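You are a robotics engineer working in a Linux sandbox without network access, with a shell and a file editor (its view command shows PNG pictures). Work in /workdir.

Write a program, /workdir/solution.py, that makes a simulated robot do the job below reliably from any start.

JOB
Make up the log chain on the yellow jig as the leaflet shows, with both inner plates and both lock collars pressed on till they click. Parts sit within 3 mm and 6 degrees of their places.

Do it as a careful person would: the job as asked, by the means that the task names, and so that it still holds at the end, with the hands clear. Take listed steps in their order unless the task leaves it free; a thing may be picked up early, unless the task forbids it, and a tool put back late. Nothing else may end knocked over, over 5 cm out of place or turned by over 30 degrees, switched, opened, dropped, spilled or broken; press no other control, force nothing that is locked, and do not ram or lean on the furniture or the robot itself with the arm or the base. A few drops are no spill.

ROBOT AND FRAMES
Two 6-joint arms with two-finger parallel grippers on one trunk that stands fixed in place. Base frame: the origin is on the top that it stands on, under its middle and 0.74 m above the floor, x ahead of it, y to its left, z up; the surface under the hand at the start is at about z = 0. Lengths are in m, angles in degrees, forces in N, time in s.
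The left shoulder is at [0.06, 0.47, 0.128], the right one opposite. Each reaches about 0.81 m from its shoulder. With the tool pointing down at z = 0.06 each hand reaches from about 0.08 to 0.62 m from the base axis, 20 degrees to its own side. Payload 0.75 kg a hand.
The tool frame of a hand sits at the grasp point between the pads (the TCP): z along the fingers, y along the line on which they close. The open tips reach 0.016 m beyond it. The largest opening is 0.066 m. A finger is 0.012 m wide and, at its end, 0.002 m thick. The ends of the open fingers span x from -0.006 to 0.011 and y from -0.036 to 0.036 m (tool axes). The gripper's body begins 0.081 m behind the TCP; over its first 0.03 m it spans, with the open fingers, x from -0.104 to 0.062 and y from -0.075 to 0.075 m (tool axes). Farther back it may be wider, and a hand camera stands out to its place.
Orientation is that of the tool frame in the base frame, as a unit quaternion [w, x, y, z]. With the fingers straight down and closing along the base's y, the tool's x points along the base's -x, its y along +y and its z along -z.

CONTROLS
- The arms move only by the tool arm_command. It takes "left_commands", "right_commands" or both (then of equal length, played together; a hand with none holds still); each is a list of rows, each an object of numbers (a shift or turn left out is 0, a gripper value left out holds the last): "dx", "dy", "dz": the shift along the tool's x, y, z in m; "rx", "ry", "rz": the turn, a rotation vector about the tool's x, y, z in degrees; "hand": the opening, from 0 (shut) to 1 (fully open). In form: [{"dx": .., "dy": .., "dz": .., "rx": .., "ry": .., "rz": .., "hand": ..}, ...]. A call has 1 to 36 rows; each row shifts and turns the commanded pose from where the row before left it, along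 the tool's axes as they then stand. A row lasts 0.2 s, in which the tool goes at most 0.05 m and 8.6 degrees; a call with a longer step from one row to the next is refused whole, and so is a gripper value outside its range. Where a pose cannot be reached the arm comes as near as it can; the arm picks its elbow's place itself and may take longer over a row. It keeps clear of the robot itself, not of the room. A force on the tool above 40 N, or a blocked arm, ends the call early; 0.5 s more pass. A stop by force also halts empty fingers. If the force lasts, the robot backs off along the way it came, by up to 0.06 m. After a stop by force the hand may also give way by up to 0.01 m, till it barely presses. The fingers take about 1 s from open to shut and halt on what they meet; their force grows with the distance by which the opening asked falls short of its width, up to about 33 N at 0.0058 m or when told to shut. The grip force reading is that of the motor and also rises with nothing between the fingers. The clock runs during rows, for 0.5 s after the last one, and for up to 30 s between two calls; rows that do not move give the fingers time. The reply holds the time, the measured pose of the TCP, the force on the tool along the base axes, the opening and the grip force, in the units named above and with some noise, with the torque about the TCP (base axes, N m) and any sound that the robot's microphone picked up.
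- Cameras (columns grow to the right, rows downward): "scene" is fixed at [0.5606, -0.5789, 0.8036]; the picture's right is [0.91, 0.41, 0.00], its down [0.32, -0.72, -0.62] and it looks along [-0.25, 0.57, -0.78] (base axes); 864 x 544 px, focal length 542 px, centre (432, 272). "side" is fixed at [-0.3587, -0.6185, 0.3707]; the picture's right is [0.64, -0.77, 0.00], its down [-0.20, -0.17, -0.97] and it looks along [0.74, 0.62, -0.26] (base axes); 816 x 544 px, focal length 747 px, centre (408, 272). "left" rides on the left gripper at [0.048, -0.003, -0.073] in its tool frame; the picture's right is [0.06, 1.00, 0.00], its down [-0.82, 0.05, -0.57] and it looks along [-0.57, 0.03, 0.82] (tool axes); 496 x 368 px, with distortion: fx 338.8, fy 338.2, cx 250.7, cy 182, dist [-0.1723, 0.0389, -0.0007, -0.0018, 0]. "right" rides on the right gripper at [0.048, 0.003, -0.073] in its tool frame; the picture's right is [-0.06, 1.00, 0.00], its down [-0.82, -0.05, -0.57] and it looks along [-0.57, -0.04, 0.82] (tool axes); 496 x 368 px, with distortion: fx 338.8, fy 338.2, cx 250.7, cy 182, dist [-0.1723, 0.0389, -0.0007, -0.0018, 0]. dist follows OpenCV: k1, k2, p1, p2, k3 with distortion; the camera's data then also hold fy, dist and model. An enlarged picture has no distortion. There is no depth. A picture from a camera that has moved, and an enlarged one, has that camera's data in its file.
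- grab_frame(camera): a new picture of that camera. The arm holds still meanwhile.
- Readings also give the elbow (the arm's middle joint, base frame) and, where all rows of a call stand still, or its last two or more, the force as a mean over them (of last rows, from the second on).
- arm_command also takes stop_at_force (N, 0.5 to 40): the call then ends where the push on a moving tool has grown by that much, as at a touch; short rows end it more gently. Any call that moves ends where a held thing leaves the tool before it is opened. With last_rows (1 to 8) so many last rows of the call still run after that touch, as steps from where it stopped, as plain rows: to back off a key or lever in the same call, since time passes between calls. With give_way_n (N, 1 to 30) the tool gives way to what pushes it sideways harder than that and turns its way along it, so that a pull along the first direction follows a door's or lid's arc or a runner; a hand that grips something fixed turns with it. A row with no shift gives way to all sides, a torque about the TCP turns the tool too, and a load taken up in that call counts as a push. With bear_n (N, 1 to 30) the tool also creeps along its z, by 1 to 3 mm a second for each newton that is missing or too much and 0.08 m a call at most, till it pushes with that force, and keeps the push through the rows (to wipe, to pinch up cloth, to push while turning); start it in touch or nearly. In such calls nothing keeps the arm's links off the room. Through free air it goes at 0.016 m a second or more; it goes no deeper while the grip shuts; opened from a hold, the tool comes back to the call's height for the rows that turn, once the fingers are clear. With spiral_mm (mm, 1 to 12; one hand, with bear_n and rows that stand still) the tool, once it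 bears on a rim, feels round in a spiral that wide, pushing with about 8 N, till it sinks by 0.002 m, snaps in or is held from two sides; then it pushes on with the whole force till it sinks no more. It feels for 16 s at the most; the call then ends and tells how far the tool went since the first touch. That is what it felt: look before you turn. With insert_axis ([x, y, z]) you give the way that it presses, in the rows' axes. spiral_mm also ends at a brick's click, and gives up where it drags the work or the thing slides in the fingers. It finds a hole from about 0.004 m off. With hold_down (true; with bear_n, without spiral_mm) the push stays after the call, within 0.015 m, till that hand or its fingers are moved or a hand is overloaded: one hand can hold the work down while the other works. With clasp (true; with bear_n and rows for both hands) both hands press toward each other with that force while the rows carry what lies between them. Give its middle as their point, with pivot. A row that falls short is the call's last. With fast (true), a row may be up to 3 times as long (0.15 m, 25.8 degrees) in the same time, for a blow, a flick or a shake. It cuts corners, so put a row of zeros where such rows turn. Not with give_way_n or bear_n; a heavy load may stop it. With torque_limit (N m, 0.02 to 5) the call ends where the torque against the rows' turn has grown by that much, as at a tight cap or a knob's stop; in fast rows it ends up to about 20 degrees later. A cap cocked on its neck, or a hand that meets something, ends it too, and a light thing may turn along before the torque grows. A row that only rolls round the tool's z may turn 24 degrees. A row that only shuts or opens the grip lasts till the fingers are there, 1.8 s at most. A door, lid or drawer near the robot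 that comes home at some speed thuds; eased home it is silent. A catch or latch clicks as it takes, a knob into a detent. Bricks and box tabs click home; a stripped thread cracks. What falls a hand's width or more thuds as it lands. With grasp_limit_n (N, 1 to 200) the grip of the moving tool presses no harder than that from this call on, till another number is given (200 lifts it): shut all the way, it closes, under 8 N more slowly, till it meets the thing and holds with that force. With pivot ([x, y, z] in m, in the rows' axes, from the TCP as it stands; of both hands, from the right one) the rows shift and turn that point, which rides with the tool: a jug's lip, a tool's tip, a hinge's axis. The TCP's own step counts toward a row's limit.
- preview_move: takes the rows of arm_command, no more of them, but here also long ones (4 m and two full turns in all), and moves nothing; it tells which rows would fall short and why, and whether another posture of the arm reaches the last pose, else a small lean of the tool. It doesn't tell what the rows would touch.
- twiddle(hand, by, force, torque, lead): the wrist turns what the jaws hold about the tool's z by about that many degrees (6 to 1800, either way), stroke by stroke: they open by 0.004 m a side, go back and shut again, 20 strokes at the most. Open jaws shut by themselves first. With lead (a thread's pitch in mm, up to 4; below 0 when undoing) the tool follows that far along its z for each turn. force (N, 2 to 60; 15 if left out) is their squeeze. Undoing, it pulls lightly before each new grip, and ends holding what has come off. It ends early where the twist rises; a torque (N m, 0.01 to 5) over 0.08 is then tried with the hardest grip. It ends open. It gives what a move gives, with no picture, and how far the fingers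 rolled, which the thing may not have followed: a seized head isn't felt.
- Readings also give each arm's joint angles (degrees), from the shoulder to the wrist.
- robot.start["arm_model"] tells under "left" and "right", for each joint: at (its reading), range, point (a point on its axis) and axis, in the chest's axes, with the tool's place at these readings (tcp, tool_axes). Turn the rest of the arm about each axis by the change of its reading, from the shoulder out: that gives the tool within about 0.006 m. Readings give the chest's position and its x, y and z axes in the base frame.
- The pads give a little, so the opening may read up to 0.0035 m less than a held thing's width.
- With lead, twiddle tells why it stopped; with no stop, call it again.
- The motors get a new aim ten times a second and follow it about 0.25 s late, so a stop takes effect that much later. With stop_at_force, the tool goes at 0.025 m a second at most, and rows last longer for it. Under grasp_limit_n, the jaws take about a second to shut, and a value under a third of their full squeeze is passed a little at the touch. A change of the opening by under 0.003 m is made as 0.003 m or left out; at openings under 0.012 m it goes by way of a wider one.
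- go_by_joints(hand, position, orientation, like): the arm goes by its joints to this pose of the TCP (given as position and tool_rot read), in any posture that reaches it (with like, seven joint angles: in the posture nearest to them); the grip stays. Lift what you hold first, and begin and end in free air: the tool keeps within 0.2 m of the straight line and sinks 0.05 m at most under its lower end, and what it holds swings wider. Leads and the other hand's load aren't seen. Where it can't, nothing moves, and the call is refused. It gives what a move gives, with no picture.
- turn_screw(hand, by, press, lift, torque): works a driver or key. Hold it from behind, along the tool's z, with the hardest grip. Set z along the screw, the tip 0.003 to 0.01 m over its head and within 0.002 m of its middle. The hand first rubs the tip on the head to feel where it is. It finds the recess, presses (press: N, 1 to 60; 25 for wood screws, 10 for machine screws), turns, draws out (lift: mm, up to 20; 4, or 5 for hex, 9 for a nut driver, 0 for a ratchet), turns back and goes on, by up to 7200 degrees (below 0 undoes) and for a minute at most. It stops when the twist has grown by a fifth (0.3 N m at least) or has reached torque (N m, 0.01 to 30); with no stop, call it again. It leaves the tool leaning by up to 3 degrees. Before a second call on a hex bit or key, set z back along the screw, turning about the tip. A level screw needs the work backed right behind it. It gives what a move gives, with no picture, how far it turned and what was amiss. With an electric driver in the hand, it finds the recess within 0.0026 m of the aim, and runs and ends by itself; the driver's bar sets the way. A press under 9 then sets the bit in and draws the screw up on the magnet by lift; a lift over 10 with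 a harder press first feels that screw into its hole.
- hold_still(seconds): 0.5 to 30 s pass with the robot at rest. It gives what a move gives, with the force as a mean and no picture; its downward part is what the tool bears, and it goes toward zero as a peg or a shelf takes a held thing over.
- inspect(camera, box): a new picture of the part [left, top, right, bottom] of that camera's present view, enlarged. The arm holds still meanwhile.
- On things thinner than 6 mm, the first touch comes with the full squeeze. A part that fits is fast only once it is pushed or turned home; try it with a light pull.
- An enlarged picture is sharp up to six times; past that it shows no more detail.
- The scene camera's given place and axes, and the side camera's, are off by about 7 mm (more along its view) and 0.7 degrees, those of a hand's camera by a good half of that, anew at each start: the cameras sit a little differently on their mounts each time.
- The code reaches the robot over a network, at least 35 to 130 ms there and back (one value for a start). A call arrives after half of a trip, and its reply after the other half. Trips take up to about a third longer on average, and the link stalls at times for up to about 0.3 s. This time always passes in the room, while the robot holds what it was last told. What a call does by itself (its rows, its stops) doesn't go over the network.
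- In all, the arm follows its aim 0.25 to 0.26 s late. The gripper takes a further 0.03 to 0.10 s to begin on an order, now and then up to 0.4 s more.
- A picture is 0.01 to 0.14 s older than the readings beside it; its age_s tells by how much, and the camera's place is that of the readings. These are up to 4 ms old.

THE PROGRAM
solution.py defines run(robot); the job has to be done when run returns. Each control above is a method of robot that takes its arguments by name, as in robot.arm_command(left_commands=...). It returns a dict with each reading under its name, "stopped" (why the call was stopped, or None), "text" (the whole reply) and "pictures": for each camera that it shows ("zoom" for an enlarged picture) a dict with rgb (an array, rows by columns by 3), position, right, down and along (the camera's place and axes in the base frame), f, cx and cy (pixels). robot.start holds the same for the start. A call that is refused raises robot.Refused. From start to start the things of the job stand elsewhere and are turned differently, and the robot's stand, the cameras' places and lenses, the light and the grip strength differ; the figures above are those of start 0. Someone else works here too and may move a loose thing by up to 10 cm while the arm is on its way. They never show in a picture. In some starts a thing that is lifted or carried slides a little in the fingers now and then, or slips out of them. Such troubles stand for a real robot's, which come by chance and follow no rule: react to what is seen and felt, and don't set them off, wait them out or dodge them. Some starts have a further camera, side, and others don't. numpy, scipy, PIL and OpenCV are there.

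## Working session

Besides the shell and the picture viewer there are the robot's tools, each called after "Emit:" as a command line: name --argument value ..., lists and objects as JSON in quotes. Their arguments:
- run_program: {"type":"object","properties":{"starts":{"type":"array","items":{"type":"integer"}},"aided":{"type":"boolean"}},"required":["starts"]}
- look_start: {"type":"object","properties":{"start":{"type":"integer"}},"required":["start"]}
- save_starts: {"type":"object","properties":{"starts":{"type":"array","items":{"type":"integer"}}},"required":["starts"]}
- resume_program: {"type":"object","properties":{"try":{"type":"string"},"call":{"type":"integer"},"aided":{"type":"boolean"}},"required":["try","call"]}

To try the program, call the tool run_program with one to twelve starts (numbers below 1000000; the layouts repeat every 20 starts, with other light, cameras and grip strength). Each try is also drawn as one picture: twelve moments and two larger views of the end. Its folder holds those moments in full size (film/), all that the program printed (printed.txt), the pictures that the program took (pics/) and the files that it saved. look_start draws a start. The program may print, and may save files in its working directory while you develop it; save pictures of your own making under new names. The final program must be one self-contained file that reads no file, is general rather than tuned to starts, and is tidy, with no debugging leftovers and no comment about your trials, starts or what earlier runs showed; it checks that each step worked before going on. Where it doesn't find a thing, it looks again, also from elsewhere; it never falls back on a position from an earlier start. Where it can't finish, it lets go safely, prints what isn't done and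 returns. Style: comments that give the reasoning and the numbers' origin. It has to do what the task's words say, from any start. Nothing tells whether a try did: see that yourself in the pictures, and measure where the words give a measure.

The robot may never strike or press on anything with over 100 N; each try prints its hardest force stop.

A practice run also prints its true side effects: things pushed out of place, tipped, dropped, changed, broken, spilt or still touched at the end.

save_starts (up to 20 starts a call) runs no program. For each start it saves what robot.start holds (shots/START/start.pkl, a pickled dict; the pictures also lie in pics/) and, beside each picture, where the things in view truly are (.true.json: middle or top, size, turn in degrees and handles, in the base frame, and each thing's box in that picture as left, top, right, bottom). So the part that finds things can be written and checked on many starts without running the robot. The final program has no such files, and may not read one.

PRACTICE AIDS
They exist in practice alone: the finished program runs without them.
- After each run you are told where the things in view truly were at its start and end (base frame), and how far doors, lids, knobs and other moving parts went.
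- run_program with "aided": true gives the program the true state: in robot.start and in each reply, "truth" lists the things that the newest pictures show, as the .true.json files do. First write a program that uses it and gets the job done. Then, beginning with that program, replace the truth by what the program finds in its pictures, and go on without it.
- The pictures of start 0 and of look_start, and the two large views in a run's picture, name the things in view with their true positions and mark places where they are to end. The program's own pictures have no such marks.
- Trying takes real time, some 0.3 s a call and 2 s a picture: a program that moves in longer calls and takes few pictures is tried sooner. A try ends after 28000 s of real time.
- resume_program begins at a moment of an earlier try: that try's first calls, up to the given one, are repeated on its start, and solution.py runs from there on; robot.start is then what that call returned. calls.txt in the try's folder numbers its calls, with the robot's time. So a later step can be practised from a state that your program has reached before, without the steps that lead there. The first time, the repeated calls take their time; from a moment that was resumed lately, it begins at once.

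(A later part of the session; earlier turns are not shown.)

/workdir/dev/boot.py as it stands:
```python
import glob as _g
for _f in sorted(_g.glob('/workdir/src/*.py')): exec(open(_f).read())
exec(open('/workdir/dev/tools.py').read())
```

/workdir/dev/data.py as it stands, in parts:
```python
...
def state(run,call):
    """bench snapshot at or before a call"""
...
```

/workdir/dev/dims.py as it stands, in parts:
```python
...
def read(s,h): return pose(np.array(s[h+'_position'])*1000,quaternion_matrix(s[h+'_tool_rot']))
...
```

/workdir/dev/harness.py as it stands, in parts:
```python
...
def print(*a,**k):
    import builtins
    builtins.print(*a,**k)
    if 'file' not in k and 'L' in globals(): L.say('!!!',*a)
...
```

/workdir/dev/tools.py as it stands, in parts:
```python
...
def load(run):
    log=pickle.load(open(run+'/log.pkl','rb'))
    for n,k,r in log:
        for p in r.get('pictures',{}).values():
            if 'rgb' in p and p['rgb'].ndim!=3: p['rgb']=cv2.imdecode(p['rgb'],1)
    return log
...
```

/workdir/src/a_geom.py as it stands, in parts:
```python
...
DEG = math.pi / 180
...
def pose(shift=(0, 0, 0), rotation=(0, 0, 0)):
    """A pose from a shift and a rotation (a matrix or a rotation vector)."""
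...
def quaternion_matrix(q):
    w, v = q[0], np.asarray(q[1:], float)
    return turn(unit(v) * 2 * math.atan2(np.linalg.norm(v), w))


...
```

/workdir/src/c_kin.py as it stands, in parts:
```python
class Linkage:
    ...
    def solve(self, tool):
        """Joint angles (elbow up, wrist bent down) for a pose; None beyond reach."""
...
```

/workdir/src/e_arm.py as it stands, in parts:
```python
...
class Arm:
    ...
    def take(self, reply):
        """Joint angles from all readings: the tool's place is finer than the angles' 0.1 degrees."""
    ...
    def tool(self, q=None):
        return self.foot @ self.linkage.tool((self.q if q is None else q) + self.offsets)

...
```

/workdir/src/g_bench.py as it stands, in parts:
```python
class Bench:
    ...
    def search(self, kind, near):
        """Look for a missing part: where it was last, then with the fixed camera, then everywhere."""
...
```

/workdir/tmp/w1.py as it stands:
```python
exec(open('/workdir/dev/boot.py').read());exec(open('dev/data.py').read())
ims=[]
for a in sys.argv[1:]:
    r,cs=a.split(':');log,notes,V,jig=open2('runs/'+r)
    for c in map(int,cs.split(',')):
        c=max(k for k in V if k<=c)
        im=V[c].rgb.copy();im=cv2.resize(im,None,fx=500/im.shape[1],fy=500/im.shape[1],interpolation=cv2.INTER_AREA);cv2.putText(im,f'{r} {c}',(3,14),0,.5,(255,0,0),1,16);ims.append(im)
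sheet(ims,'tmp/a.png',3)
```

```bash
cd /workdir; cat > tmp/t_aim.py <<'E'
exec(open('/workdir/dev/boot.py').read());exec(open('dev/data.py').read())
np.set_printoptions(precision=2,suppress=True,linewidth=220)
def rowp(row): return pose([row.get(x,0)*1000 for x in('dx','dy','dz')],np.array([row.get(x,0) for x in('rx','ry','rz')])*DEG)
run='runs/'+sys.argv[1];lo,hi=int(sys.argv[2]),int(sys.argv[3])
log=load(run);B=state(run,lo)
A={a.side:a for a in B.arms};T={}
for i,(n,k,r) in enumerate(log[:hi+1]):
    if n=='go_by_joints': T[k['hand']]=pose(np.array(k['position'])*1000,quaternion_matrix(k['orientation']))
    if n=='arm_command':
        s='left' if 'left_commands' in k else 'right';a=A[s];rows=k[s+'_commands']
        for row in rows: T[s]=T[s]@rowp(row)
        if i>=lo:
            a.take(r);q=a.linkage.solve(T[s])
            print(i,s,len(rows),'q',(a.q/DEG).round(1),'q-aim',(a.q-q)/DEG,'tool',a.tool()[:3,3].round(1),'aimtool',a.tool(q)[:3,3].round(1),'F',a.force,r[s+'_wrist_torque'],[l for l in r['text'].split('\n') if not l.startswith(('left_','right_','clock','chest','left joints','right joints','hardest','stops so'))])
E
OPENBLAS_NUM_THREADS=1 python3 tmp/t_aim.py 019_start23 145 173; OPENBLAS_NUM_THREADS=1 python3 tmp/w1.py 019_start23:148,151,163,165,199,215
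```

```text
145 right 36 q [ 72.7  42.9  51.6  -9.8  82.9 -50.1] q-aim [ 0.22  0.52  1.22 -0.11  0.08  0.5 ] tool [250.    8.4 130.3] aimtool [253.1  12.3 141.7] F [-3.2 -8.3 -2.8] [0.12, 0.01, -0.05] []
146 right 17 q [  72.6   51.5   38.5  -21.5   83.8 -106.8] q-aim [0.18 0.63 0.5  0.29 0.01 0.23] tool [302.5  37.5 130.3] aimtool [305.5  37.9 139.7] F [ 0.3 -0.6 -0.5] [-0.01, 0.05, -0.02] []
147 right 8 q [  72.4   51.9   41.   -21.7   81.3 -106.1] q-aim [ 0.17  1.5   0.49  0.22 -0.24 -0.14] tool [305.2  36.6 113.5] aimtool [307.7  36.6 131.3] F [2.5 7.4 0.2] [-0.04, 0.04, 0.0] []
149 right 12 q [  72.3   52.4   40.7  -21.8   81.7 -106.2] q-aim [ 0.19  1.51  0.43  0.22  0.05 -0.09] tool [305.5  36.  110.2] aimtool [308.4  36.8 127.7] F [2.6 7.  0.3] [-0.03, 0.0, 0.0] []
150 right 12 q [  72.4   52.5   40.8  -21.9   81.4 -106.2] q-aim [ 0.23  1.5   0.59  0.13 -0.13 -0.1 ] tool [305.6  36.6 108.9] aimtool [308.6  37.2 127.1] F [2.6 8.  0.5] [-0.01, 0.12, 0.02] []
152 right 5 q [  72.4   52.5   42.2  -22.    80.1 -105.6] q-aim [ 0.24  1.29  0.66  0.1  -0.08  0.11] tool [305.5  36.2 102.5] aimtool [308.7  37.4 119. ] F [2.4 7.1 0.7] [-0.05, 0.09, 0.02] []
153 right 1 q [  72.4   52.4   42.4  -22.    79.9 -105.5] q-aim [ 0.21  1.26  0.77  0.09 -0.15  0.15] tool [305.7  36.  101.2] aimtool [308.7  37.5 118. ] F [ 1.2  7.3 -0.2] [-0.01, 0.1, 0.01] []
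154 right 8 q [  72.4   52.4   45.6  -22.4   76.1 -104.2] q-aim [0.21 0.42 0.5  0.01 0.08 0.01] tool [306.3  36.8  85.5] aimtool [309.   38.3  92.6] F [0.6 1.  0. ] [-0.03, 0.07, 0.04] []
155 right 1 q [  72.4   52.6   45.7  -22.4   75.9 -104.2] q-aim [ 0.21  0.54  0.44  0.05  0.04 -0.03] tool [306.2  37.1  83.7] aimtool [309.   38.3  91.6] F [-0.5  0.8  0.8] [-0.03, 0.08, 0.0] []
156 right 1 q [  72.4   52.6   45.7  -22.4   75.9 -104.2] q-aim [ 0.21  0.52  0.33  0.07  0.18 -0.08] tool [306.2  37.1  83.4] aimtool [309.   38.3  90.5] F [-0.5  0.1  0.7] [-0.02, 0.07, 0.02] []
157 right 1 q [  72.4   52.6   45.9  -22.4   75.7 -104. ] q-aim [ 0.19  0.5   0.43  0.08  0.14 -0.02] tool [306.3  36.8  82. ] aimtool [309.   38.4  89.5] F [0.8 1.3 0.9] [-0.03, 0.1, 0.03] []
158 right 14 q [  72.5   53.    45.9  -22.4   75.8 -104.6] q-aim [ 0.09  1.05  0.82  0.03 -0.35 -0.04] tool [304.6  36.6  77.6] aimtool [306.5  38.9  92.4] F [ 1.6  5.3 -0.6] [-0.03, 0.0, 0.03] []
159 right 14 q [  72.5   53.    46.1  -22.4   75.7 -104.6] q-aim [ 0.03  0.99  1.01  0.05 -0.53 -0.04] tool [305.   36.3  77.2] aimtool [306.5  38.9  92.4] F [ 2.5  5.9 -0.4] [0.01, 0.02, 0.03] []
160 right 7 q [  72.6   53.    41.9  -22.1   80.6 -106.4] q-aim [ 0.07  1.49  2.24 -0.04 -1.28  0.5 ] tool [304.1  35.7  98.3] aimtool [306.   39.1 125.1] F [ 0.8  1.4 -5.9] [0.25, -0.15, 0.01] []
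161 right 4 q [  72.6   52.8   39.8  -22.    83.3 -106.7] q-aim [ 0.13  1.96  1.71 -0.23 -0.42  0.36] tool [303.6  34.2 111.3] aimtool [305.3  38.  139.7] F [-0.5 -1.1 -4.1] [0.05, -0.04, -0.01] []
162 right 8 q [  72.5   52.4   41.   -21.9   81.4 -106. ] q-aim [ 0.27  2.01  0.48  0.01 -0.08 -0.02] tool [304.7  36.2 108.8] aimtool [307.5  36.6 131.2] F [ 3.4 10.2 -0.5] [-0.07, 0.06, 0.02] []
164 right 12 q [  72.4   52.2   41.6  -21.8   80.8 -106.7] q-aim [ 0.19  2.07  0.46  0.11  0.02 -0.03] tool [305.1  36.  107.7] aimtool [307.7  36.9 130.8] F [ 2.9 10.  -0.3] [0.02, 0.06, 0.01] []
166 right 5 q [  72.4   52.1   42.9  -21.8   79.4 -106.4] q-aim [ 0.16  1.83  0.45  0.19 -0.03 -0.24] tool [305.2  36.2 101.6] aimtool [307.8  37.2 122.4] F [2.1 8.4 0.7] [-0.06, 0.08, 0.01] []
167 right 1 q [  72.3   52.1   43.   -21.8   79.3 -106.4] q-aim [ 0.15  1.8   0.35  0.22  0.08 -0.3 ] tool [305.3  36.1 101.4] aimtool [307.8  37.2 121.4] F [ 2.2  8.  -0.1] [-0.03, 0.11, 0.0] []
168 right 8 q [  72.3   52.    46.6  -22.2   75.3 -104.8] q-aim [ 0.14  0.89  0.6   0.16  0.04 -0.06] tool [305.4  36.   83.7] aimtool [308.1  38.2  96. ] F [ 0.1  4.5 -0.7] [-0.04, 0.1, 0.01] []
169 right 1 q [  72.3   52.    46.6  -22.2   75.3 -104.7] q-aim [ 0.14  0.82  0.54  0.17  0.16 -0.11] tool [305.4  35.9  83.5] aimtool [308.1  38.2  95. ] F [ 0.1 -0.5 -0.3] [0.02, 0.07, 0.05] []
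170 right 1 q [  72.3   52.    46.7  -22.2   75.2 -104.6] q-aim [ 0.13  0.79  0.46  0.2   0.23 -0.06] tool [305.5  36.   83.4] aimtool [308.2  38.2  94. ] F [ 0.2  1.5 -0.3] [-0.01, 0.1, 0.02] []
171 right 1 q [  72.4   52.    46.8  -22.3   75.  -104.5] q-aim [ 0.15  0.76  0.44  0.1   0.18 -0.02] tool [305.7  36.2  82.8] aimtool [308.2  38.3  93. ] F [0.5 1.7 0.8] [-0.07, 0.1, 0.01] []
172 right 14 q [  72.5   51.8   47.4  -22.5   74.8 -104.9] q-aim [ 0.03  0.67  1.39 -0.18 -0.63  0.1 ] tool [304.6  35.2  81.9] aimtool [305.7  38.8  95.9] F [ 2.   5.5 -0.8] [-0.01, 0.02, 0.01] []
173 right 14 q [  72.4   52.4   46.5  -22.2   75.4 -105.2] q-aim [-0.1   1.29  0.47  0.1  -0.05 -0.12] tool [305.5  36.   80.5] aimtool [305.7  38.8  95.9] F [2.2 5.  0.1] [-0.02, 0.06, 0.04] []
```

```bash
cd /workdir; python3 - <<'E'
import glob,re,numpy as np
rows=[]
for f in sorted(glob.glob('runs/01[89]_start*/trace.txt')):
    if '019_start22' in f: continue
    kind=''
    for l in open(f):
        m=re.search(r'advance (.*) \d',l)
        if m: kind=m.group(1)
        m=re.search(r'^(\d+).*lower short (\S+) miss (\S+) F \[(.*)\]',l)
        if m: rows.append((f.split('/')[1],int(m.group(1)),kind,float(m.group(2)),float(m.group(3)),*map(float,m.group(4).split())))
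a=np.array([r[3:] for r in rows]);print(len(a))
free=a[a[:,0]<0.5];print('free Fz pct',np.percentile(free[:,4],[5,25,50,75,90,95,99]))
for r in rows:
    if r[3]>1.8 and r[-1]<7: print(*r)
E
awk '/advance inner plate/{f=1} f' runs/019_start39/trace.txt | cut -c1-220 | head -120
```

```text
1100
free Fz pct [0.2   1.2   1.8   2.525 4.57  5.9   8.494]
018_start10 151 bush link 2.96 1.65 1.9 -4.1 2.2
018_start11 153 bush link 1.99 0.87 2.9 -3.6 -0.1
018_start11 159 bush link 9.73 1.61 1.3 0.4 1.1
018_start11 166 bush link 9.93 0.59 -0.1 3.6 2.2
018_start15 650 lock collar 2.3 0.55 -0.9 -1.3 0.6
018_start17 180 bush link 2.28 0.93 5.6 -6.5 2.3
018_start17 223 bush link 2.0 0.19 -2.1 6.1 6.1
019_start20 200 bush link 9.6 0.58 -0.3 2.1 2.5
019_start23 157 bush link 7.25 0.75 0.8 1.3 0.9
019_start23 171 bush link 8.15 0.94 0.5 1.7 0.8
019_start23 190 bush link 5.85 0.11 0.8 2.2 1.0
019_start23 206 bush link 8.96 1.45 0.1 1.3 1.5
019_start23 219 bush link 2.17 0.47 1.3 6.3 -0.2
019_start23 236 bush link 9.83 1.86 0.6 0.0 1.3
019_start23 252 bush link 10.37 1.5 0.6 2.7 0.7
019_start23 274 bush link 7.93 1.49 0.9 2.6 0.1
019_start23 289 bush link 3.55 0.91 0.8 3.5 -0.2
019_start26 149 bush link 2.86 1.06 0.6 -0.6 0.6
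019_start26 155 bush link 2.21 0.29 -1.5 2.5 0.5
019_start29 182 bush link 3.79 0.83 2.4 -3.6 0.4
019_start29 188 bush link 8.91 0.47 0.7 -0.9 0.9
019_start31 149 bush link 3.32 0.87 -0.3 0.9 0.7
019_start31 155 bush link 3.19 0.58 0.3 0.1 2.5
019_start33 154 bush link 2.34 1.3 0.0 0.5 0.6
273 484s === advance inner plate 2
273 484s grip 0.04 right [ 252. -273.   10.] lean 0 partlean 0 gap 41.60 tips 5.29 q [ 49.  14. 119.  -2.  48. -46.] cpu 0.01
275 486s  close [('inner ', 0.62, 251.8, -272.9, 10.0, 31)]
275 486s grip 2.50 right [ 252. -273.   10.] lean 31 partlean 31 gap 41.60 tips 0.00 q [ 69.   9. 133. -53.  38.  15.] cpu 0.02
278 494s  settle 0.19
279 494s  last look [-0.09  0.19  0.04]
280 496s  lower short 4.80 miss 0.64 F [-12.1  -7.8  24.7]
280 496s !!! inner plate: the fingers landed on something, 5 mm too high
281 499s === advance inner plate 2
281 499s grip 0.06 right [ 362. -273.    8.] lean 1 partlean 1 gap 41.60 tips 3.19 q [ 36.  26. 101.  -1.  53. -59.] cpu 0.02
283 502s  close [('shim', 0.68, 446.9, -188.2, 1.3, 0), ('spur p', np.float64(0.7), 448.1, -277.2, 15.0, 1), ('inner ', 0.53, 363.9, -277.1, 14.0, 0)]
283 502s grip 0.06 right [ 364. -277.   14.] lean 0 partlean 0 gap 41.60 tips 9.00 q [ 35.  26. 101.  -2.  54. -59.] cpu 0.01
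286 509s  settle 0.55
287 509s  last look [ 0.09 -0.19  0.84]
288 511s  lower short 0.42 miss 1.24 F [-0.1  1.1  1.9]
289 513s  gap 0 -> 31.20 33.2
291 514s  in hand 0.77 [ 3.24 -0.04 12.01] [ -0.21   0.32 -57.29] gap 31.20
291 514s placing (np.float64(0.02), array([ 356., -104.,   47.]))
293 519s  settle 2.30
294 519s  in hand 0.76 [ 3.24 -0.04 12.01] [ -0.21   0.32 -57.29] gap 31.20
294 519s  chain 0.65 [0.55 0.   0.67] drift [-0.07 -0.38  0.11] [ 0.11 -0.06  0.06]
294 519s  sight off [-0.23 -1.72 28.17 -0.65 -1.72 28.16]
296 527s  settle 0.28
297 527s  in hand 0.66 [ 3.24 -0.04 12.01] [ -0.21   0.32 -57.29] gap 31.20
297 527s  chain 0.64 [0.4  0.   0.74] drift [ 0.19 -0.38  0.39] [0.07 0.02 0.02]
297 527s  sight off [-0.27  0.33  7.04 -0.38  0.33  7.12]
300 538s  settle 0.36
301 538s  in hand 0.65 [ 3.24 -0.04 12.01] [ -0.21   0.32 -57.29] gap 31.20
301 538s  chain 0.65 [0.   0.   0.75] drift [ 0.15 -0.34  0.46] [0.09 0.02 0.  ]
301 538s  sight off [-0.1  -0.04  6.71 -0.39 -0.04  6.71]
305 542s  lower short 0.92 miss 0.09 F [-0.3  1.7  9.2]
306 543s  gap 38.60 -> 39.00 0.0
309 546s  chain 0.56 [0.6  0.   0.78] drift [-0.43 -0.79  0.56] [-0.05  0.02  0.01]
309 546s  verify 0.66 [-0.07  0.22 -0.  ] [-0.  -0.  -0.1]
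309 546s === advance inner plate 2
309 546s press with right lean 0
311 551s  settle 2.52
312 551s  chain 0.72 [0.7  0.   0.79] drift [-0.71 -0.27  0.89] [ 0.06 -0.03  0.01]
313 555s  settle 0.27
314 556s  lower short 0.24 miss 0.96 F [0.2 0.2 1.5]
319 560s   ## None ['heard: snap']
319 560s  pressed True at [-0.01 -0.97 -2.04] F [ 2.4  3.3 27.2]
320 562s === advance inner plate 1
320 562s grip 4.95 right [ 252. -273.   10.] lean 32 partlean 30 gap 41.60 tips -0.00 q [ 72.  16. 124. -45.  51.  11.] cpu 0.09
322 565s  close [('inner ', 0.65, 250.9, -272.4, 10.3, 29)]
322 565s grip 4.82 right [ 251. -272.   10.] lean 31 partlean 29 gap 41.60 tips 0.00 q [ 72.  17. 122. -43.  52.   9.] cpu 0.07
325 572s  settle 0.31
326 572s  last look [ 0.49 -0.31  0.26]
327 575s  lower short 4.29 miss 0.16 F [-5.9 -1.  16.1]
327 575s !!! inner plate: the fingers landed on something, 4 mm too high
328 577s === advance inner plate 1
328 577s grip 5.27 right [ 251. -273.   10.] lean 31 partlean 29 gap 41.60 tips 0.00 q [ 72.  18. 121. -43.  52.   9.] cpu 0.10
330 580s  close [('inner ', 0.6, 250.9, -272.6, 10.3, 29)]
330 580s grip 5.26 right [ 251. -273.   10.] lean 31 partlean 29 gap 41.60 tips -0.00 q [ 72.  18. 120. -42.  53.   8.] cpu 0.10
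333 587s  settle 0.69
334 587s  last look [ 0.18 -0.04  0.36]
335 590s  lower short 4.39 miss 1.07 F [-6.7 -3.1 18.1]
335 590s !!! inner plate: the fingers landed on something, 4 mm too high
336 592s === advance inner plate 1
336 592s grip 5.70 right [ 251. -273.   10.] lean 30 partlean 29 gap 41.60 tips 1.48 q [ 62.   1. 141. -56.  25.  11.] cpu 0.11
338 594s  close [('inner ', 0.62, 251.0, -272.6, 10.3, 29)]
338 594s grip 5.35 right [ 251. -273.   10.] lean 30 partlean 29 gap 41.60 tips -0.00 q [ 62.   2. 141. -56.  26.  12.] cpu 0.11
341 602s  settle 0.95
342 602s  last look [ 1.   -0.48 -0.85]
343 604s  settle 0.90
344 604s   ## stopped in row 8 (right hand): the force on the tool passed its limit at 48 N (the readings are from after the stop); the commanded pose is now the measured one []
345 607s !!! inner plate: stopped in row 8 (right hand): the force on the tool passed its limit at 48 N (the readings are from after the stop); the commanded pose is now the measured one
346 610s === advance inner plate 1
346 610s grip 6.62 right [ 252. -273.   10.] lean 29 partlean 29 gap 41.60 tips 0.00 q [ 67.   7. 134. -50.  37.  11.] cpu 0.13
348 612s  close [('inner ', 0.56, 251.0, -272.4, 10.1, 28)]
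348 612s grip 6.50 right [ 251. -272.   10.] lean 28 partlean 28 gap 41.60 tips 0.00 q [ 67.   8. 133. -48.  39.   9.] cpu 0.11
350 618s  settle 0.77
351 618s  last look [ 0.84 -0.66 -0.41]
352 620s  settle 1.00
353 622s  lower short 4.75 miss 0.68 F [-12.1  -7.5  27.1]
353 622s !!! inner plate: the fingers landed on something, 5 mm too high
354 625s === advance inner plate 1
354 625s grip 6.72 right [ 252. -273.   10.] lean 30 partlean 29 gap 41.60 tips -0.00 q [ 71.  16. 123. -43.  50.   8.] cpu 0.14
356 627s  close [('inner ', 0.58, 251.1, -272.6, 10.5, 29)]
356 627s grip 6.88 right [ 251. -273.   10.] lean 31 partlean 29 gap 41.60 tips 0.00 q [ 72.  17. 122. -43.  52.   9.] cpu 0.14
358 632s  settle 0.72
359 632s  last look [ 0.15 -0.2   0.05]
360 635s  lower short 4.62 miss 1.06 F [-7.6 -2.6 19.4]
360 635s !!! inner plate: the fingers landed on something, 5 mm too high
361 637s === advance inner plate 1
361 637s grip 7.12 right [ 251. -273.   10.] lean 30 partlean 29 gap 41.60 tips 0.00 q [ 66.   6. 136. -57.  28.  15.] cpu 0.16
363 639s  close [('inner ', 0.61, 250.6, -272.6, 10.4, 29)]
363 639s grip 7.25 right [ 251. -273.   10.] lean 31 partlean 29 gap 41.60 tips 0.00 q [ 72.  18. 120. -42.  53.   8.] cpu 0.16
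365 645s  settle 0.58
366 645s  last look [ 0.56 -0.16  0.48]
367 647s  lower short 4.21 miss 1.59 F [-6.3 -3.  15.8]
367 647s !!! inner plate: the fingers landed on something, 4 mm too high
368 649s === advance inner plate 1
368 649s grip 7.03 right [ 251. -273.   11.] lean 30 partlean 29 gap 41.60 tips 0.00 q [ 65.   6. 136. -55.  27.  14.] cpu 0.17
370 652s  close [('inner ', 0.63, 250.7, -272.7, 10.3, 28)]
370 652s grip 7.28 right [ 251. -273.   10.] lean 29 partlean 28 gap 41.60 tips -0.00 q [ 62.   1. 140. -55.  26.  11.] cpu 0.17
373 659s  settle 0.22
374 659s  last look [ 1.49 -0.51 -0.95]
375 662s  settle 0.46
376 662s   ## stopped in row 8 (right hand): the force on the tool passed its limit at 48 N (the readings are from after the stop); the commanded pose is now the measured one []
377 665s !!! inner plate: stopped in row 8 (right hand): the force on the tool passed its limit at 48 N (the readings are from after the stop); the commanded pose is now the measured one
378 668s === advance inner plate 1
378 668s grip 7.10 right [ 252. -273.   10.] lean 30 partlean 29 gap 41.60 tips 0.00 q [ 65.   5. 136. -57.  26.  15.] cpu 0.19
380 670s  close [('inner ', 0.61, 250.9, -272.7, 10.6, 30)]
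380 670s grip 7.81 right [ 251. -273.   11.] lean 30 partlean 30 gap 41.60 tips -0.00 q [ 69.  10. 131. -50.  40.  13.] cpu 0.17
382 676s  settle 0.88
383 676s  last look [ 0.63 -0.35 -0.36]
384 678s  settle 0.87
385 680s  lower short 4.99 miss 0.83 F [-12.5  -7.7  25.6]
385 680s !!! inner plate: the fingers landed on something, 5 mm too high
386 682s === advance inner plate 1
386 682s grip 7.21 right [ 252. -273.   10.] lean 31 partlean 30 gap 41.60 tips -0.00 q [ 66.   6. 137. -59.  27.  17.] cpu 0.20
388 685s  close [('inner ', 0.64, 250.8, -272.7, 10.4, 29)]
388 685s grip 8.60 right [ 251. -273.   10.] lean 29 partlean 29 gap 41.60 tips -0.00 q [ 68.   8. 133. -49.  39.  11.] cpu 0.22
391 692s  settle 0.33
392 692s  last look [ 0.92 -0.43 -0.57]
393 695s  lower short 5.12 miss 0.46 F [-12.1  -6.7  26.9]
393 695s !!! inner plate: the fingers landed on something, 5 mm too high
394 697s === advance inner plate 1
394 697s grip 7.15 right [ 252. -273.   10.] lean 31 partlean 29 gap 41.60 tips -0.00 q [ 65.   6. 136. -57.  27.  16.] cpu 0.22
```

```bash
cd /workdir; awk '$1>=394 && $1<=470' runs/019_start39/trace.txt | cut -c1-200 | head -60; echo; grep -n -A22 'advance inner plate' runs/018_start19/trace.txt | grep -E 'grip|lower|gap|in hand|!!!|placing|spot' | cut -c1-200 | head -50; OPENBLAS_NUM_THREADS=1 python3 tmp/w1.py 019_start39:275,279,326,342,366,392
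```

```text
394 697s === advance inner plate 1
394 697s grip 7.15 right [ 252. -273.   10.] lean 31 partlean 29 gap 41.60 tips -0.00 q [ 65.   6. 136. -57.  27.  16.] cpu 0.22
396 699s  close [('inner ', 0.61, 250.9, -272.5, 10.3, 29)]
396 699s grip 7.95 right [ 251. -273.   10.] lean 30 partlean 29 gap 41.60 tips -0.00 q [ 67.   8. 134. -55.  29.  15.] cpu 0.21
398 705s  settle 1.02
399 705s  last look [ 0.77 -0.28  0.05]
400 708s  settle 1.06
401 710s  lower short 4.52 miss 0.53 F [-14.4 -10.7  30.3]
401 710s !!! inner plate: the fingers landed on something, 5 mm too high
402 712s === advance inner plate 1
402 712s grip 7.11 right [ 252. -273.   10.] lean 30 partlean 29 gap 41.60 tips 0.00 q [ 65.   6. 136. -57.  27.  15.] cpu 0.21
404 715s  close [('inner ', 0.63, 250.5, -272.7, 10.8, 30)]
404 715s grip 8.28 right [ 250. -273.   11.] lean 32 partlean 30 gap 41.60 tips -0.00 q [ 70.  13. 128. -46.  51.  11.] cpu 0.21
407 723s  settle 0.97
408 723s  last look [ 1.01 -0.11 -0.64]
409 725s  lower short 5.26 miss 1.22 F [-11.   -6.7  26.3]
410 726s  gap 0 -> 31.20 32.3
412 728s  in hand 0.82 [-19.11  -0.19  13.1 ] [ 12.04  -1.26 -56.  ] gap 31.20
412 728s placing None
412 728s spot [232. -54.  17.] 12 cpu 0.25
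414 733s  settle 1.33
417 736s  lower short 1.52 miss 1.45 F [0.4 2.1 8.4]
418 737s  gap 38.60 -> 39.00 0.2
419 739s === advance inner plate 1
419 739s grip 0.03 left [240. -39.   2.] lean 0 partlean 0 gap 41.60 tips 0.00 q [-70.  54.  55.  -1.  73.  47.] cpu 0.03
422 748s  close [('inner ', 0.8, 241.0, -38.5, 2.0, 0)]
422 748s grip 0.03 left [241. -39.   2.] lean 0 partlean 0 gap 41.60 tips 0.00 q [-69.  54.  55.  -1.  73.  47.] cpu 0.01
425 755s  settle 0.78
426 755s  last look [-0.09  0.47  0.17]
427 757s  lower short 1.28 miss 1.12 F [ 1.6 -2.6  8.9]
428 758s  gap 0 -> 31.20 32.5
430 760s  in hand 0.80 [ 4.42  0.03 15.77] [ -0.12  -0.53 -57.29] gap 31.20
430 760s placing (np.float64(0.02), array([354.,  28.,  47.]))
432 765s  settle 1.12
433 765s  in hand 0.84 [ 4.42  0.03 15.77] [ -0.12  -0.53 -57.29] gap 31.20
433 765s  chain 0.66 [0.81 0.   0.7 ] drift [ 0.14 -0.07  0.53] [ 0.16 -0.08 -0.07]
433 765s  sight off [-0.04 -0.76 26.15  0.27 -0.76 25.33]
436 776s  settle 0.52
437 776s  in hand 0.69 [ 4.42  0.03 15.77] [ -0.12  -0.53 -57.29] gap 31.20
437 776s  chain 0.67 [0.86 0.   0.77] drift [0.32 0.35 0.6 ] [ 0.16  0.   -0.09]
437 776s  sight off [-0.53 -1.19  7.6  -0.56 -1.19  7.74]
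439 783s  settle 0.42
440 783s  in hand 0.73 [ 4.42  0.03 15.77] [ -0.12  -0.53 -57.29] gap 31.20
440 783s  chain 0.60 [0.86 0.   0.76] drift [0.18 0.3  0.79] [ 0.17 -0.05 -0.08]
440 783s  sight off [ 0.17 -0.12  6.7   0.38 -0.12  6.56]
443 786s  lower short 0.65 miss 0.35 F [ 2.6 -4.1 10.2]
444 788s  gap 38.60 -> 39.00 0.0
447 791s  chain 0.67 [0.9  0.   0.72] drift [0.18 0.14 0.43] [ 0.1   0.07 -0.05]
447 791s  verify 0.73 [ 0.12 -0.05 -0.  ] [-0.    0.    0.19]
447 791s === advance inner plate 1
447 791s press with left lean 0
449 795s  settle 0.63
450 795s  chain 0.64 [0.  0.  0.7] drift [-0.12  0.34  0.57] [ 0.17 -0.07 -0.05]
451 799s  settle 0.74
452 801s  lower short -0.52 miss 0.60 F [ 3.7 -4.4  5.9]
458 805s   ## None ['heard: snap']
458 805s  pressed True at [ 0.08 -0.3  -1.59] F [ 6.1 -5.7 31.5]
459 807s === advance shim 2
459 807s grip 0.01 right [ 447. -188.    1.] lean 0 partlean 0 gap 35.00 tips -0.00 q [38. 46. 68. -2. 66. -6.] cpu 0.07
462 814s  close [('shim', 0.6, 446.9, -188.3, 1.3, 0)]

268-373 665s grip 0.04 right [ 249. -264.   11.] lean 0 partlean 0 gap 41.60 tips 5.66 q [ 49.  13. 119.  -2.  48. -45.] cpu 0.01
270-375 668s grip 0.09 right [ 251. -263.    5.] lean 4 partlean 4 gap 41.60 tips 0.00 q [ 48.  12. 122.   0.  43. -49.] cpu 0.01
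274-380 678s  lower short 1.42 miss 0.56 F [-1.6 -1.3 13.2]
275-381 679s  gap 0 -> 3.00 32.8
276-382 681s  gap 41.60 -> 40.30 0.0
277-382 681s !!! inner plate: the fingers closed to 3 mm
279-383 683s grip 0.05 right [ 362. -271.   14.] lean 0 partlean 0 gap 41.60 tips 9.00 q [ 35.  26. 101.  -2.  54. -58.] cpu 0.01
281-385 685s grip 0.06 right [ 362. -271.   14.] lean 0 partlean 0 gap 41.60 tips 9.00 q [ 35.  26. 101.  -2.  54. -59.] cpu 0.01
284-390 693s  lower short -0.34 miss 1.14 F [0.3 0.7 1.3]
285-391 694s  gap 0 -> 31.00 32.8
286-393 696s  in hand 0.86 [ 2.82  0.01 11.45] [  0.08  -0.04 -57.3 ] gap 31.00
287-393 696s placing (np.float64(0.02), array([357., -98.,  47.]))
289-396 701s  in hand 0.85 [ 2.82  0.01 11.45] [  0.08  -0.04 -57.3 ] gap 31.00
293-399 709s  in hand 0.75 [ 2.82  0.01 11.45] [  0.08  -0.04 -57.3 ] gap 31.00
296-403 713s  lower short 0.81 miss 0.61 F [-0.6  0.   7.7]
297-404 714s  gap 38.60 -> 38.90 0.0
305-413 729s  lower short -0.61 miss 1.42 F [0.  1.1 2.2]
309-419 735s grip 2.42 right [ 251. -263.    5.] lean 6 partlean 4 gap 41.60 tips 0.48 q [ 53.  18. 115.  -8.  52. -36.] cpu 0.06
311-421 738s !!! inner plate: it isn't where it was
314-425 747s grip 2.63 right [ 382. -447.   49.] lean 10 partlean 0 gap 41.60 tips 44.15 q [ 15.  17. 106. -13.  61. -75.] cpu 0.07
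316-427 753s !!! inner plate: it isn't where it was
319-448 795s grip 2.63 right [ 390. -459.   51.] lean 10 partlean 0 gap 41.60 tips 45.72 q [ -4.  17. 106.   9.  60.  74.] cpu 0.06
321-450 800s !!! inner plate: it isn't where it was
324-473 846s grip 2.62 right [ 390. -459.   51.] lean 10 partlean 0 gap 41.60 tips 46.18 q [ -4.  17. 106.   9.  60.  74.] cpu 0.06
326-475 851s !!! inner plate: it isn't where it was
329-496 894s grip 5.72 right [ 242. -263.   11.] lean 33 partlean 32 gap 41.60 tips 0.00 q [ 32.  26. 109.  22.  71. -73.] cpu 0.07
331-498 901s !!! inner plate: it isn't where it was
334-503 912s grip 2.63 right [ 379. -445.   50.] lean 10 partlean 0 gap 41.60 tips 44.70 q [ 15.  16. 107. -13.  61. -74.] cpu 0.06
336-505 919s !!! inner plate: it isn't where it was
339-526 962s grip 5.74 right [ 241. -264.   14.] lean 32 partlean 32 gap 41.60 tips 1.44 q [ 32.  25. 110.  23.  71. -73.] cpu 0.05
341-528 969s !!! inner plate: it isn't where it was
344-571 1067s !!! inner plate: stopped in row 9 (left hand): the force on the tool passed its limit at 40 N (the readings are from after the stop); the commanded pose is now the measured one
347-576 1078s grip 2.62 right [ 374. -445.   51.] lean 10 partlean 0 gap 41.60 tips 45.57 q [ 15.  16. 107. -13.  61. -71.] cpu 0.06
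349-578 1086s !!! inner plate: it isn't where it was
352-599 1129s grip 5.47 right [ 242. -263.   11.] lean 31 partlean 30 gap 41.60 tips 0.00 q [ 32.  25. 110.  22.  70. -73.] cpu 0.08
354-601 1136s !!! inner plate: it isn't where it was
357-619 1175s grip 5.47 right [ 242. -263.   14.] lean 31 partlean 30 gap 41.60 tips 1.59 q [ 32.  25. 110.  22.  70. -73.] cpu 0.08
359-621 1182s !!! inner plate: it isn't where it was
362-626 1193s grip 2.63 right [ 378. -445.   50.] lean 10 partlean 0 gap 41.60 tips 44.66 q [ 15.  16. 107. -13.  61. -74.] cpu 0.07
364-628 1201s !!! inner plate: it isn't where it was
365-628 1201s !!! Giving up: it isn't where it was. Not done: inner plate, shim, spur plate, lock collar.
366-629 1205s !!! real 2459 cpu 269
```

View /workdir/tmp/a.png

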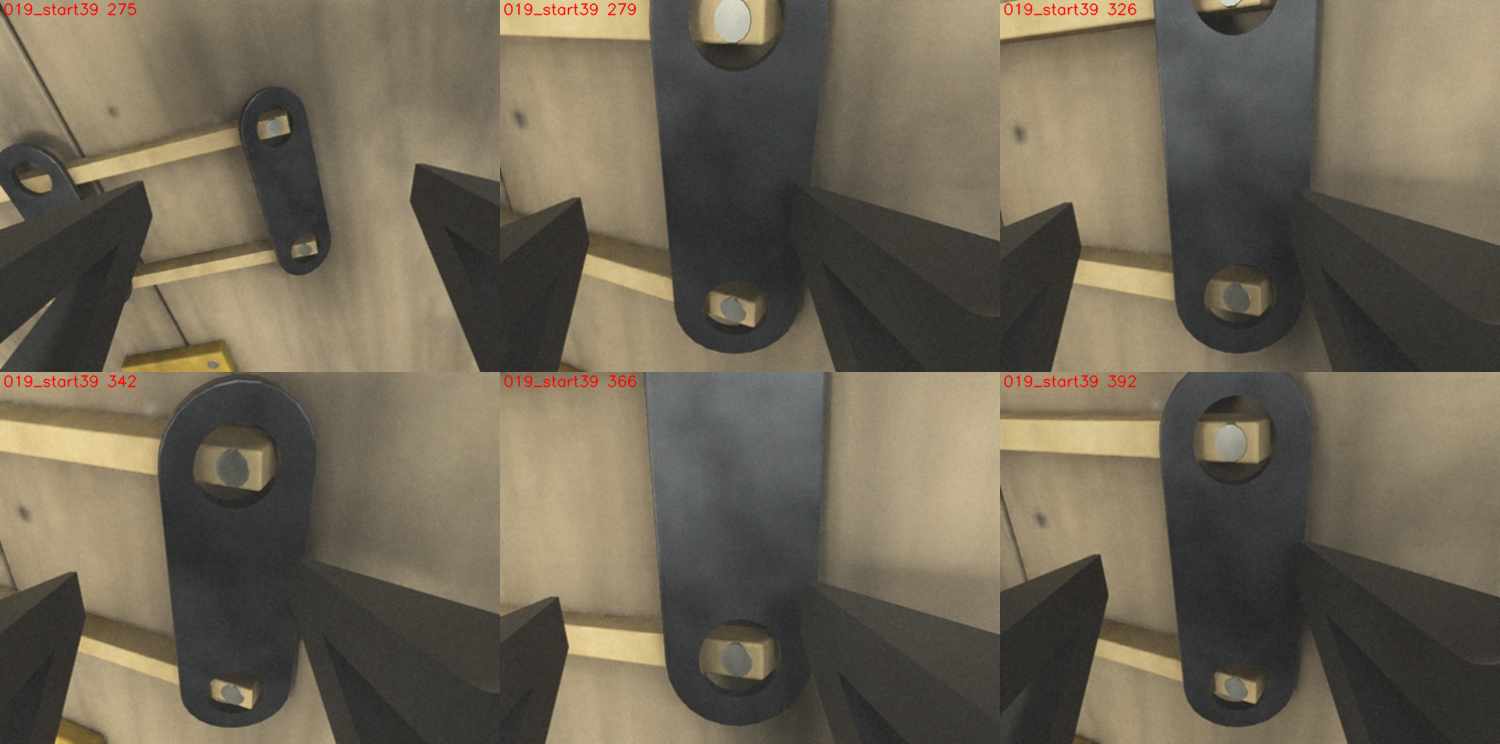

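```bash
cd /workdir; awk '/advance lock collar/{f=1} f' runs/019_start21/trace.txt | cut -c1-200 | head -130
```

```text
487 872s === advance lock collar 2
487 872s grip 1.80 right [433. -52.   6.] lean 10 partlean 0 gap 31.20 tips 3.00 q [43. 57. 49. 10. 72. 85.] cpu 0.28
490 880s  close [('lock c', 0.76, 431.8, -53.0, 6.0, 0)]
490 880s grip 1.79 right [432. -53.   6.] lean 10 partlean 0 gap 31.20 tips 3.00 q [43. 57. 50. 10. 72. 84.] cpu 0.13
493 887s  settle 0.34
494 887s  last look [-0.1   0.19 -0.17]
496 890s  lower short -0.73 miss 1.28 F [-0.8  0.1  2.1]
497 891s  gap 0 -> 19.80 32.9
499 893s  in hand 0.85 [ 2.84 -0.13 17.76] [ 10.09  -0.01 -56.4 ] gap 19.80
499 893s placing (np.float64(1.18), array([350.,  61.,  57.]))
502 909s  settle 0.66
503 909s  in hand 0.67 [ 2.84 -0.13 17.76] [ 10.09  -0.01 -56.4 ] gap 19.80
503 909s  chain 0.46 [0.   0.   0.73] drift [0.42 0.06 0.29] [-0.04 -0.2   0.  ]
503 909s  sight off [-0.62  0.38 14.2 ]
504 912s  settle 0.19
505 912s  in hand 0.67 [ 2.84 -0.13 17.76] [ 10.09  -0.01 -56.4 ] gap 19.80
505 912s  chain 0.46 [0.   0.   0.74] drift [0.39 0.08 0.29] [-0.08 -0.23  0.03]
505 912s  sight off [-0.11 -0.1  14.2 ]
509 916s  lower short 2.30 miss 1.19 F [2.3 3.5 7.4]
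510 919s  wiggle 3 at [0.53 0.95 3.35] F [3.3 5.4 5.8]
511 923s  wiggle 4.50 at [1.14 0.78 3.26] F [2.5 5.4 6. ]
511 923s !!! lock collar: it stops 3 mm short
512 924s === advance lock collar 2
512 924s placing (np.float64(1.17), array([350.,  61.,  57.]))
514 928s  settle 1.40
515 928s  in hand 0.68 [ 2.84 -0.13 17.76] [ 10.09  -0.01 -56.4 ] gap 19.80
515 928s  chain 0.44 [0.   0.   0.73] drift [ 0.3  -0.22  0.22] [-0.12 -0.23 -0.02]
515 928s  sight off [-0.42  1.51 14.42]
516 931s  settle 0.61
517 931s  in hand 0.69 [ 2.84 -0.13 17.76] [ 10.09  -0.01 -56.4 ] gap 19.80
517 931s  chain 0.42 [0.   0.   0.73] drift [ 0.5  -0.38  0.48] [-0.13 -0.22  0.02]
517 931s  sight off [-0.45  0.72 14.05]
521 935s  lower short 2.20 miss 0.54 F [2.  4.  7.4]
522 938s  wiggle 3 at [-0.04  0.52  2.94] F [2.1 4.6 6.4]
523 942s  wiggle 4.50 at [1.96 0.99 3.84] F [3.  5.2 6.4]
523 942s !!! lock collar: it stops 4 mm short
524 943s === advance lock collar 2
524 943s placing (np.float64(1.17), array([350.,  61.,  57.]))
528 962s  settle 4.58
529 962s  in hand 0.70 [ 2.84 -0.13 17.76] [ 10.09  -0.01 -56.4 ] gap 19.80
529 962s  chain 0.46 [0.   0.   0.64] drift [ 0.05 -0.12  0.05] [-0.2  -0.25  0.03]
529 962s  sight off [-1.88  4.46 14.2 ]
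531 968s  settle 0.35
532 968s  in hand 0.70 [ 2.84 -0.13 17.76] [ 10.09  -0.01 -56.4 ] gap 19.80
532 968s  chain 0.65 [0.   0.   0.73] drift [ 0.11 -0.17  0.16] [-0.22 -0.18  0.05]
532 968s  sight off [ 0.26  0.46 16.07]
536 972s  lower short 3.09 miss 1.54 F [2.3 4.3 7.6]
537 975s  wiggle 3 at [ 0.29 -0.18  2.29] F [2.9 4.6 5.5]
538 979s  wiggle 4.50 at [1.01 0.48 3.07] F [3.4 5.8 5.5]
538 979s !!! lock collar: it stops 3 mm short
539 980s === advance lock collar 2
539 980s placing (np.float64(1.14), array([350.,  61.,  57.]))
541 984s  settle 3.49
542 984s  in hand 0.71 [ 2.84 -0.13 17.76] [ 10.09  -0.01 -56.4 ] gap 19.80
542 984s  chain 0.64 [0.   0.   0.62] drift [0.14 0.01 0.1 ] [-0.17 -0.17  0.04]
542 984s  sight off [-1.84  3.21 12.79]
547 999s  settle 0.64
548 999s  in hand 0.70 [ 2.84 -0.13 17.76] [ 10.09  -0.01 -56.4 ] gap 19.80
548 999s  chain 0.69 [0.   0.   0.72] drift [0.19 0.04 0.16] [-0.22 -0.15  0.03]
548 999s  sight off [ 0.49  0.49 16.14]
552 1003s  lower short 2.19 miss 0.68 F [1.  3.  8.9]
553 1006s  wiggle 3 at [-0.24 -0.15 -3.38] F [1.5 4.1 1.3]
554 1008s  lower short 0.48 miss 0.19 F [0.7 1.5 3.5]
555 1009s  gap 28.20 -> 27.70 0.1
558 1013s  chain 0.66 [0.   0.   0.82] drift [-0.38 -0.06  0.35] [ 0.17 -0.19  0.06]
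558 1013s  verify 0.82 [-0.07  0.79 -0.  ] [0.   0.   0.06]
558 1013s === advance lock collar 2
558 1013s press with left lean 0
561 1024s  settle 9.52
562 1024s  chain 0.51 [0.   0.65 0.84] drift [0.47 0.07 0.3 ] [-0.02 -0.15  0.2 ]
565 1033s  settle 0.88
567 1036s  lower short 0.42 miss 0.25 F [0.5 0.8 4.4]
571 1038s   ## None ['heard: snap']
571 1038s  pressed True at [-0.21 -0.09 -0.99] F [ 2.1 -0.9 22.2]
572 1040s === advance lock collar 1
572 1040s grip 2.52 left [451.  27.   6.] lean 20 partlean 0 gap 31.20 tips 3.00 q [-47.  58.  47.  -9.  58.  33.] cpu 0.18
574 1043s  close [('lock c', 0.87, 451.4, 25.7, 6.0, 0)]
574 1043s grip 2.54 left [451.  26.   6.] lean 20 partlean 0 gap 31.20 tips 3.00 q [-47.  59.  46.  -9.  58.  33.] cpu 0.11
577 1050s  settle 0.45
578 1050s  last look [-0.08  0.28  0.33]
579 1052s  lower short -1.84 miss 1.32 F [ 1.7 -1.4  1.7]
580 1054s  gap 0 -> 19.80 32.7
582 1055s  in hand 0.82 [ 6.85  0.08 17.68] [-19.84  -0.35 -53.75] gap 19.80
582 1055s placing (np.float64(1.03), array([350., 126.,  57.]))
584 1060s  settle 9.53
585 1060s  in hand 0.83 [ 6.85  0.08 17.68] [-19.84  -0.35 -53.75] gap 19.80
585 1060s  chain 0.60 [0.   0.74 0.  ] drift [ 0.18 -0.07 -0.26] [ 0.09 -0.19  0.01]
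585 1060s  sight off [ 6.51  6.82 15.9 ]
587 1066s  settle 0.47
588 1066s  in hand 0.81 [ 6.85  0.08 17.68] [-19.84  -0.35 -53.75] gap 19.80
588 1066s  chain 0.44 [0.   0.76 0.  ] drift [-0.03 -0.49 -0.16] [ 0.09 -0.15  0.03]
588 1066s  sight off [ 0.25  0.67 15.03]
589 1068s  lower short 2.98 miss 0.85 F [0.6 1.1 8.3]
590 1071s  wiggle 3 at [-0.55  0.52 -2.93] F [ 1.9 -3.6  0.2]
594 1075s  lower short 1.03 miss 1.02 F [-0.9  2.6 10.4]
595 1076s  gap 28.20 -> 27.70 0.1
598 1079s  chain 0.67 [0.   0.76 0.81] drift [-0.14  0.09  0.33] [0.07 0.15 0.05]
598 1079s  verify 0.86 [ 0.52  0.1  -0.  ] [ 0.    0.   -0.07]
598 1079s === advance lock collar 1
598 1079s press with left lean 0
600 1084s  settle 8.92
601 1084s  chain 0.47 [0.73 0.   0.83] drift [-0.23  0.19  0.4 ] [ 0.1  -0.2  -0.01]
602 1087s  settle 0.32
603 1088s  lower short 0.26 miss 0.62 F [ 2.  -2.5  7.7]
607 1091s   ## None ['heard: snap']
607 1092s  pressed True at [ 0.11 -0.3  -1.05] F [ 3.7 -5.  24.7]
609 1096s !!! The chain is made up; both inner plates and both collars have clicked.
609 1096s !!! real 2367 cpu 125
```

```bash
cd /workdir; python3 - <<'E'
import glob,re,collections
for f in sorted(glob.glob('runs/01[89]_start*/trace.txt')):
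    if '019_start22' in f: continue
    kind='';out=[]
    for l in open(f):
        m=re.search(r'advance (.*) \d',l)
        if m: kind=m.group(1)
        m=re.search(r'^(\d+).*wiggle (\S+) at \[(.*?)\] F \[(.*)\]',l)
        if m: out.append(f"{kind[:6]}@{m.group(1)} r{m.group(2)} z{float(m.group(3).split()[2]):.0f}")
    print(f.split('/')[1],out)
E
cat tmp/v1.py; OPENBLAS_NUM_THREADS=1 python3 tmp/v1.py runs/019_start21 505 517 532 548 588 558
```

```text
018_start10 ['bush l@152 r3 z-4', 'bush l@155 r3 z18', 'bush l@156 r4.50 z15', 'bush l@189 r3 z8', 'bush l@190 r4.50 z7', 'shim@435 r3 z-5', 'lock c@489 r3 z-3']
018_start11 ['bush l@154 r3 z-0', 'bush l@160 r3 z1', 'bush l@161 r4.50 z-2', 'bush l@167 r3 z4', 'bush l@168 r4.50 z1']
018_start14 []
018_start15 ['bush l@134 r3 z10', 'bush l@135 r4.50 z8', 'lock c@636 r3 z4', 'lock c@637 r4.50 z3']
018_start17 ['bush l@181 r3 z1', 'bush l@182 r4.50 z-3', 'bush l@185 r3 z14', 'bush l@186 r4.50 z14', 'bush l@199 r3 z18', 'bush l@200 r4.50 z17', 'bush l@224 r3 z-6', 'lock c@680 r3 z-3']
018_start18 ['lock c@508 r3 z-5']
018_start19 ['bush l@127 r3 z-6', 'bush l@180 r3 z16', 'bush l@181 r4.50 z16', 'bush l@196 r3 z19', 'bush l@197 r4.50 z19', 'bush l@232 r3 z18', 'bush l@233 r4.50 z17', 'bush l@246 r3 z19', 'bush l@247 r4.50 z19']
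018_start3 ['inner @340 r3 z1', 'inner @436 r3 z2', 'inner @457 r3 z3', 'inner @476 r3 z3']
018_start4 ['bush l@156 r3 z12', 'bush l@157 r4.50 z12', 'bush l@170 r3 z-7', 'bush l@176 r3 z0', 'bush l@179 r3 z11', 'bush l@180 r4.50 z11', 'lock c@545 r3 z-6']
018_start5 ['bush l@125 r3 z8', 'bush l@126 r4.50 z-5', 'bush l@160 r3 z-5', 'inner @359 r3 z1', 'inner @383 r3 z1']
018_start7 ['bush l@183 r3 z17', 'bush l@184 r4.50 z-3', 'inner @369 r3 z3', 'inner @370 r4.50 z-0', 'lock c@489 r3 z-5']
018_start8 ['shim@413 r3 z-9']
019_start20 ['bush l@194 r3 z4', 'bush l@195 r4.50 z-1', 'bush l@201 r3 z5', 'bush l@202 r4.50 z1']
019_start21 ['lock c@510 r3 z3', 'lock c@511 r4.50 z3', 'lock c@522 r3 z3', 'lock c@523 r4.50 z4', 'lock c@537 r3 z2', 'lock c@538 r4.50 z3', 'lock c@553 r3 z-3', 'lock c@590 r3 z-3']
019_start23 ['bush l@158 r3 z3', 'bush l@159 r4.50 z2', 'bush l@172 r3 z7', 'bush l@173 r4.50 z6', 'bush l@191 r3 z2', 'bush l@192 r4.50 z5', 'bush l@207 r3 z7', 'bush l@208 r4.50 z6', 'bush l@220 r3 z4', 'bush l@221 r4.50 z6', 'bush l@237 r3 z7', 'bush l@238 r4.50 z5', 'bush l@253 r3 z11', 'bush l@254 r4.50 z7', 'bush l@275 r3 z7', 'bush l@276 r4.50 z8', 'bush l@290 r3 z9', 'bush l@291 r4.50 z6']
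019_start26 ['bush l@150 r3 z-0', 'lock c@432 r3 z-4']
019_start28 ['lock c@504 r3 z-7']
019_start29 ['bush l@183 r3 z-0', 'bush l@189 r3 z2']
019_start31 ['bush l@150 r3 z-3', 'bush l@156 r3 z-0', 'lock c@466 r3 z-3']
019_start32 ['lock c@464 r3 z-6']
019_start33 ['bush l@155 r3 z-4', 'lock c@459 r3 z-6', 'lock c@498 r3 z-5']
019_start36 ['bush l@167 r3 z-4', 'lock c@528 r3 z-4']
019_start39 ['lock c@589 r3 z-6']
exec(open('/workdir/dev/boot.py').read());exec(open('dev/data.py').read())
run=sys.argv[1];log,notes,V,jig=open2(run);K={k.name:k for k in PARTS};ims=[]
for i in map(int,sys.argv[2:]):
    v=V[i];sc=[jig];held=None
    for n in notes:
        if n[0]==i and n[1]=='held': held=Body(K[n[2]].shape,v.blinds[0].pose@n[3])
    im=overlay(v,[held],1,5,str(i)) if held else v.rgb
    v.rgb=im
    if held: v.blinds.append(held)
    for n in notes:
        if n[0]==i and n[1]=='chain':
            for b in v.blinds: b.pose=n[2]@inverse(v.pose)@b.pose
            v.pose=n[2];sc+=[Body(K[k].shape,p) for k,p in n[3]]
    ims.append(overlay(v,sc,1,5,str(i)))
sheet(ims,'tmp/a.png',3,0.62 if max(i.shape[1] for i in ims)>700 else 1)
```

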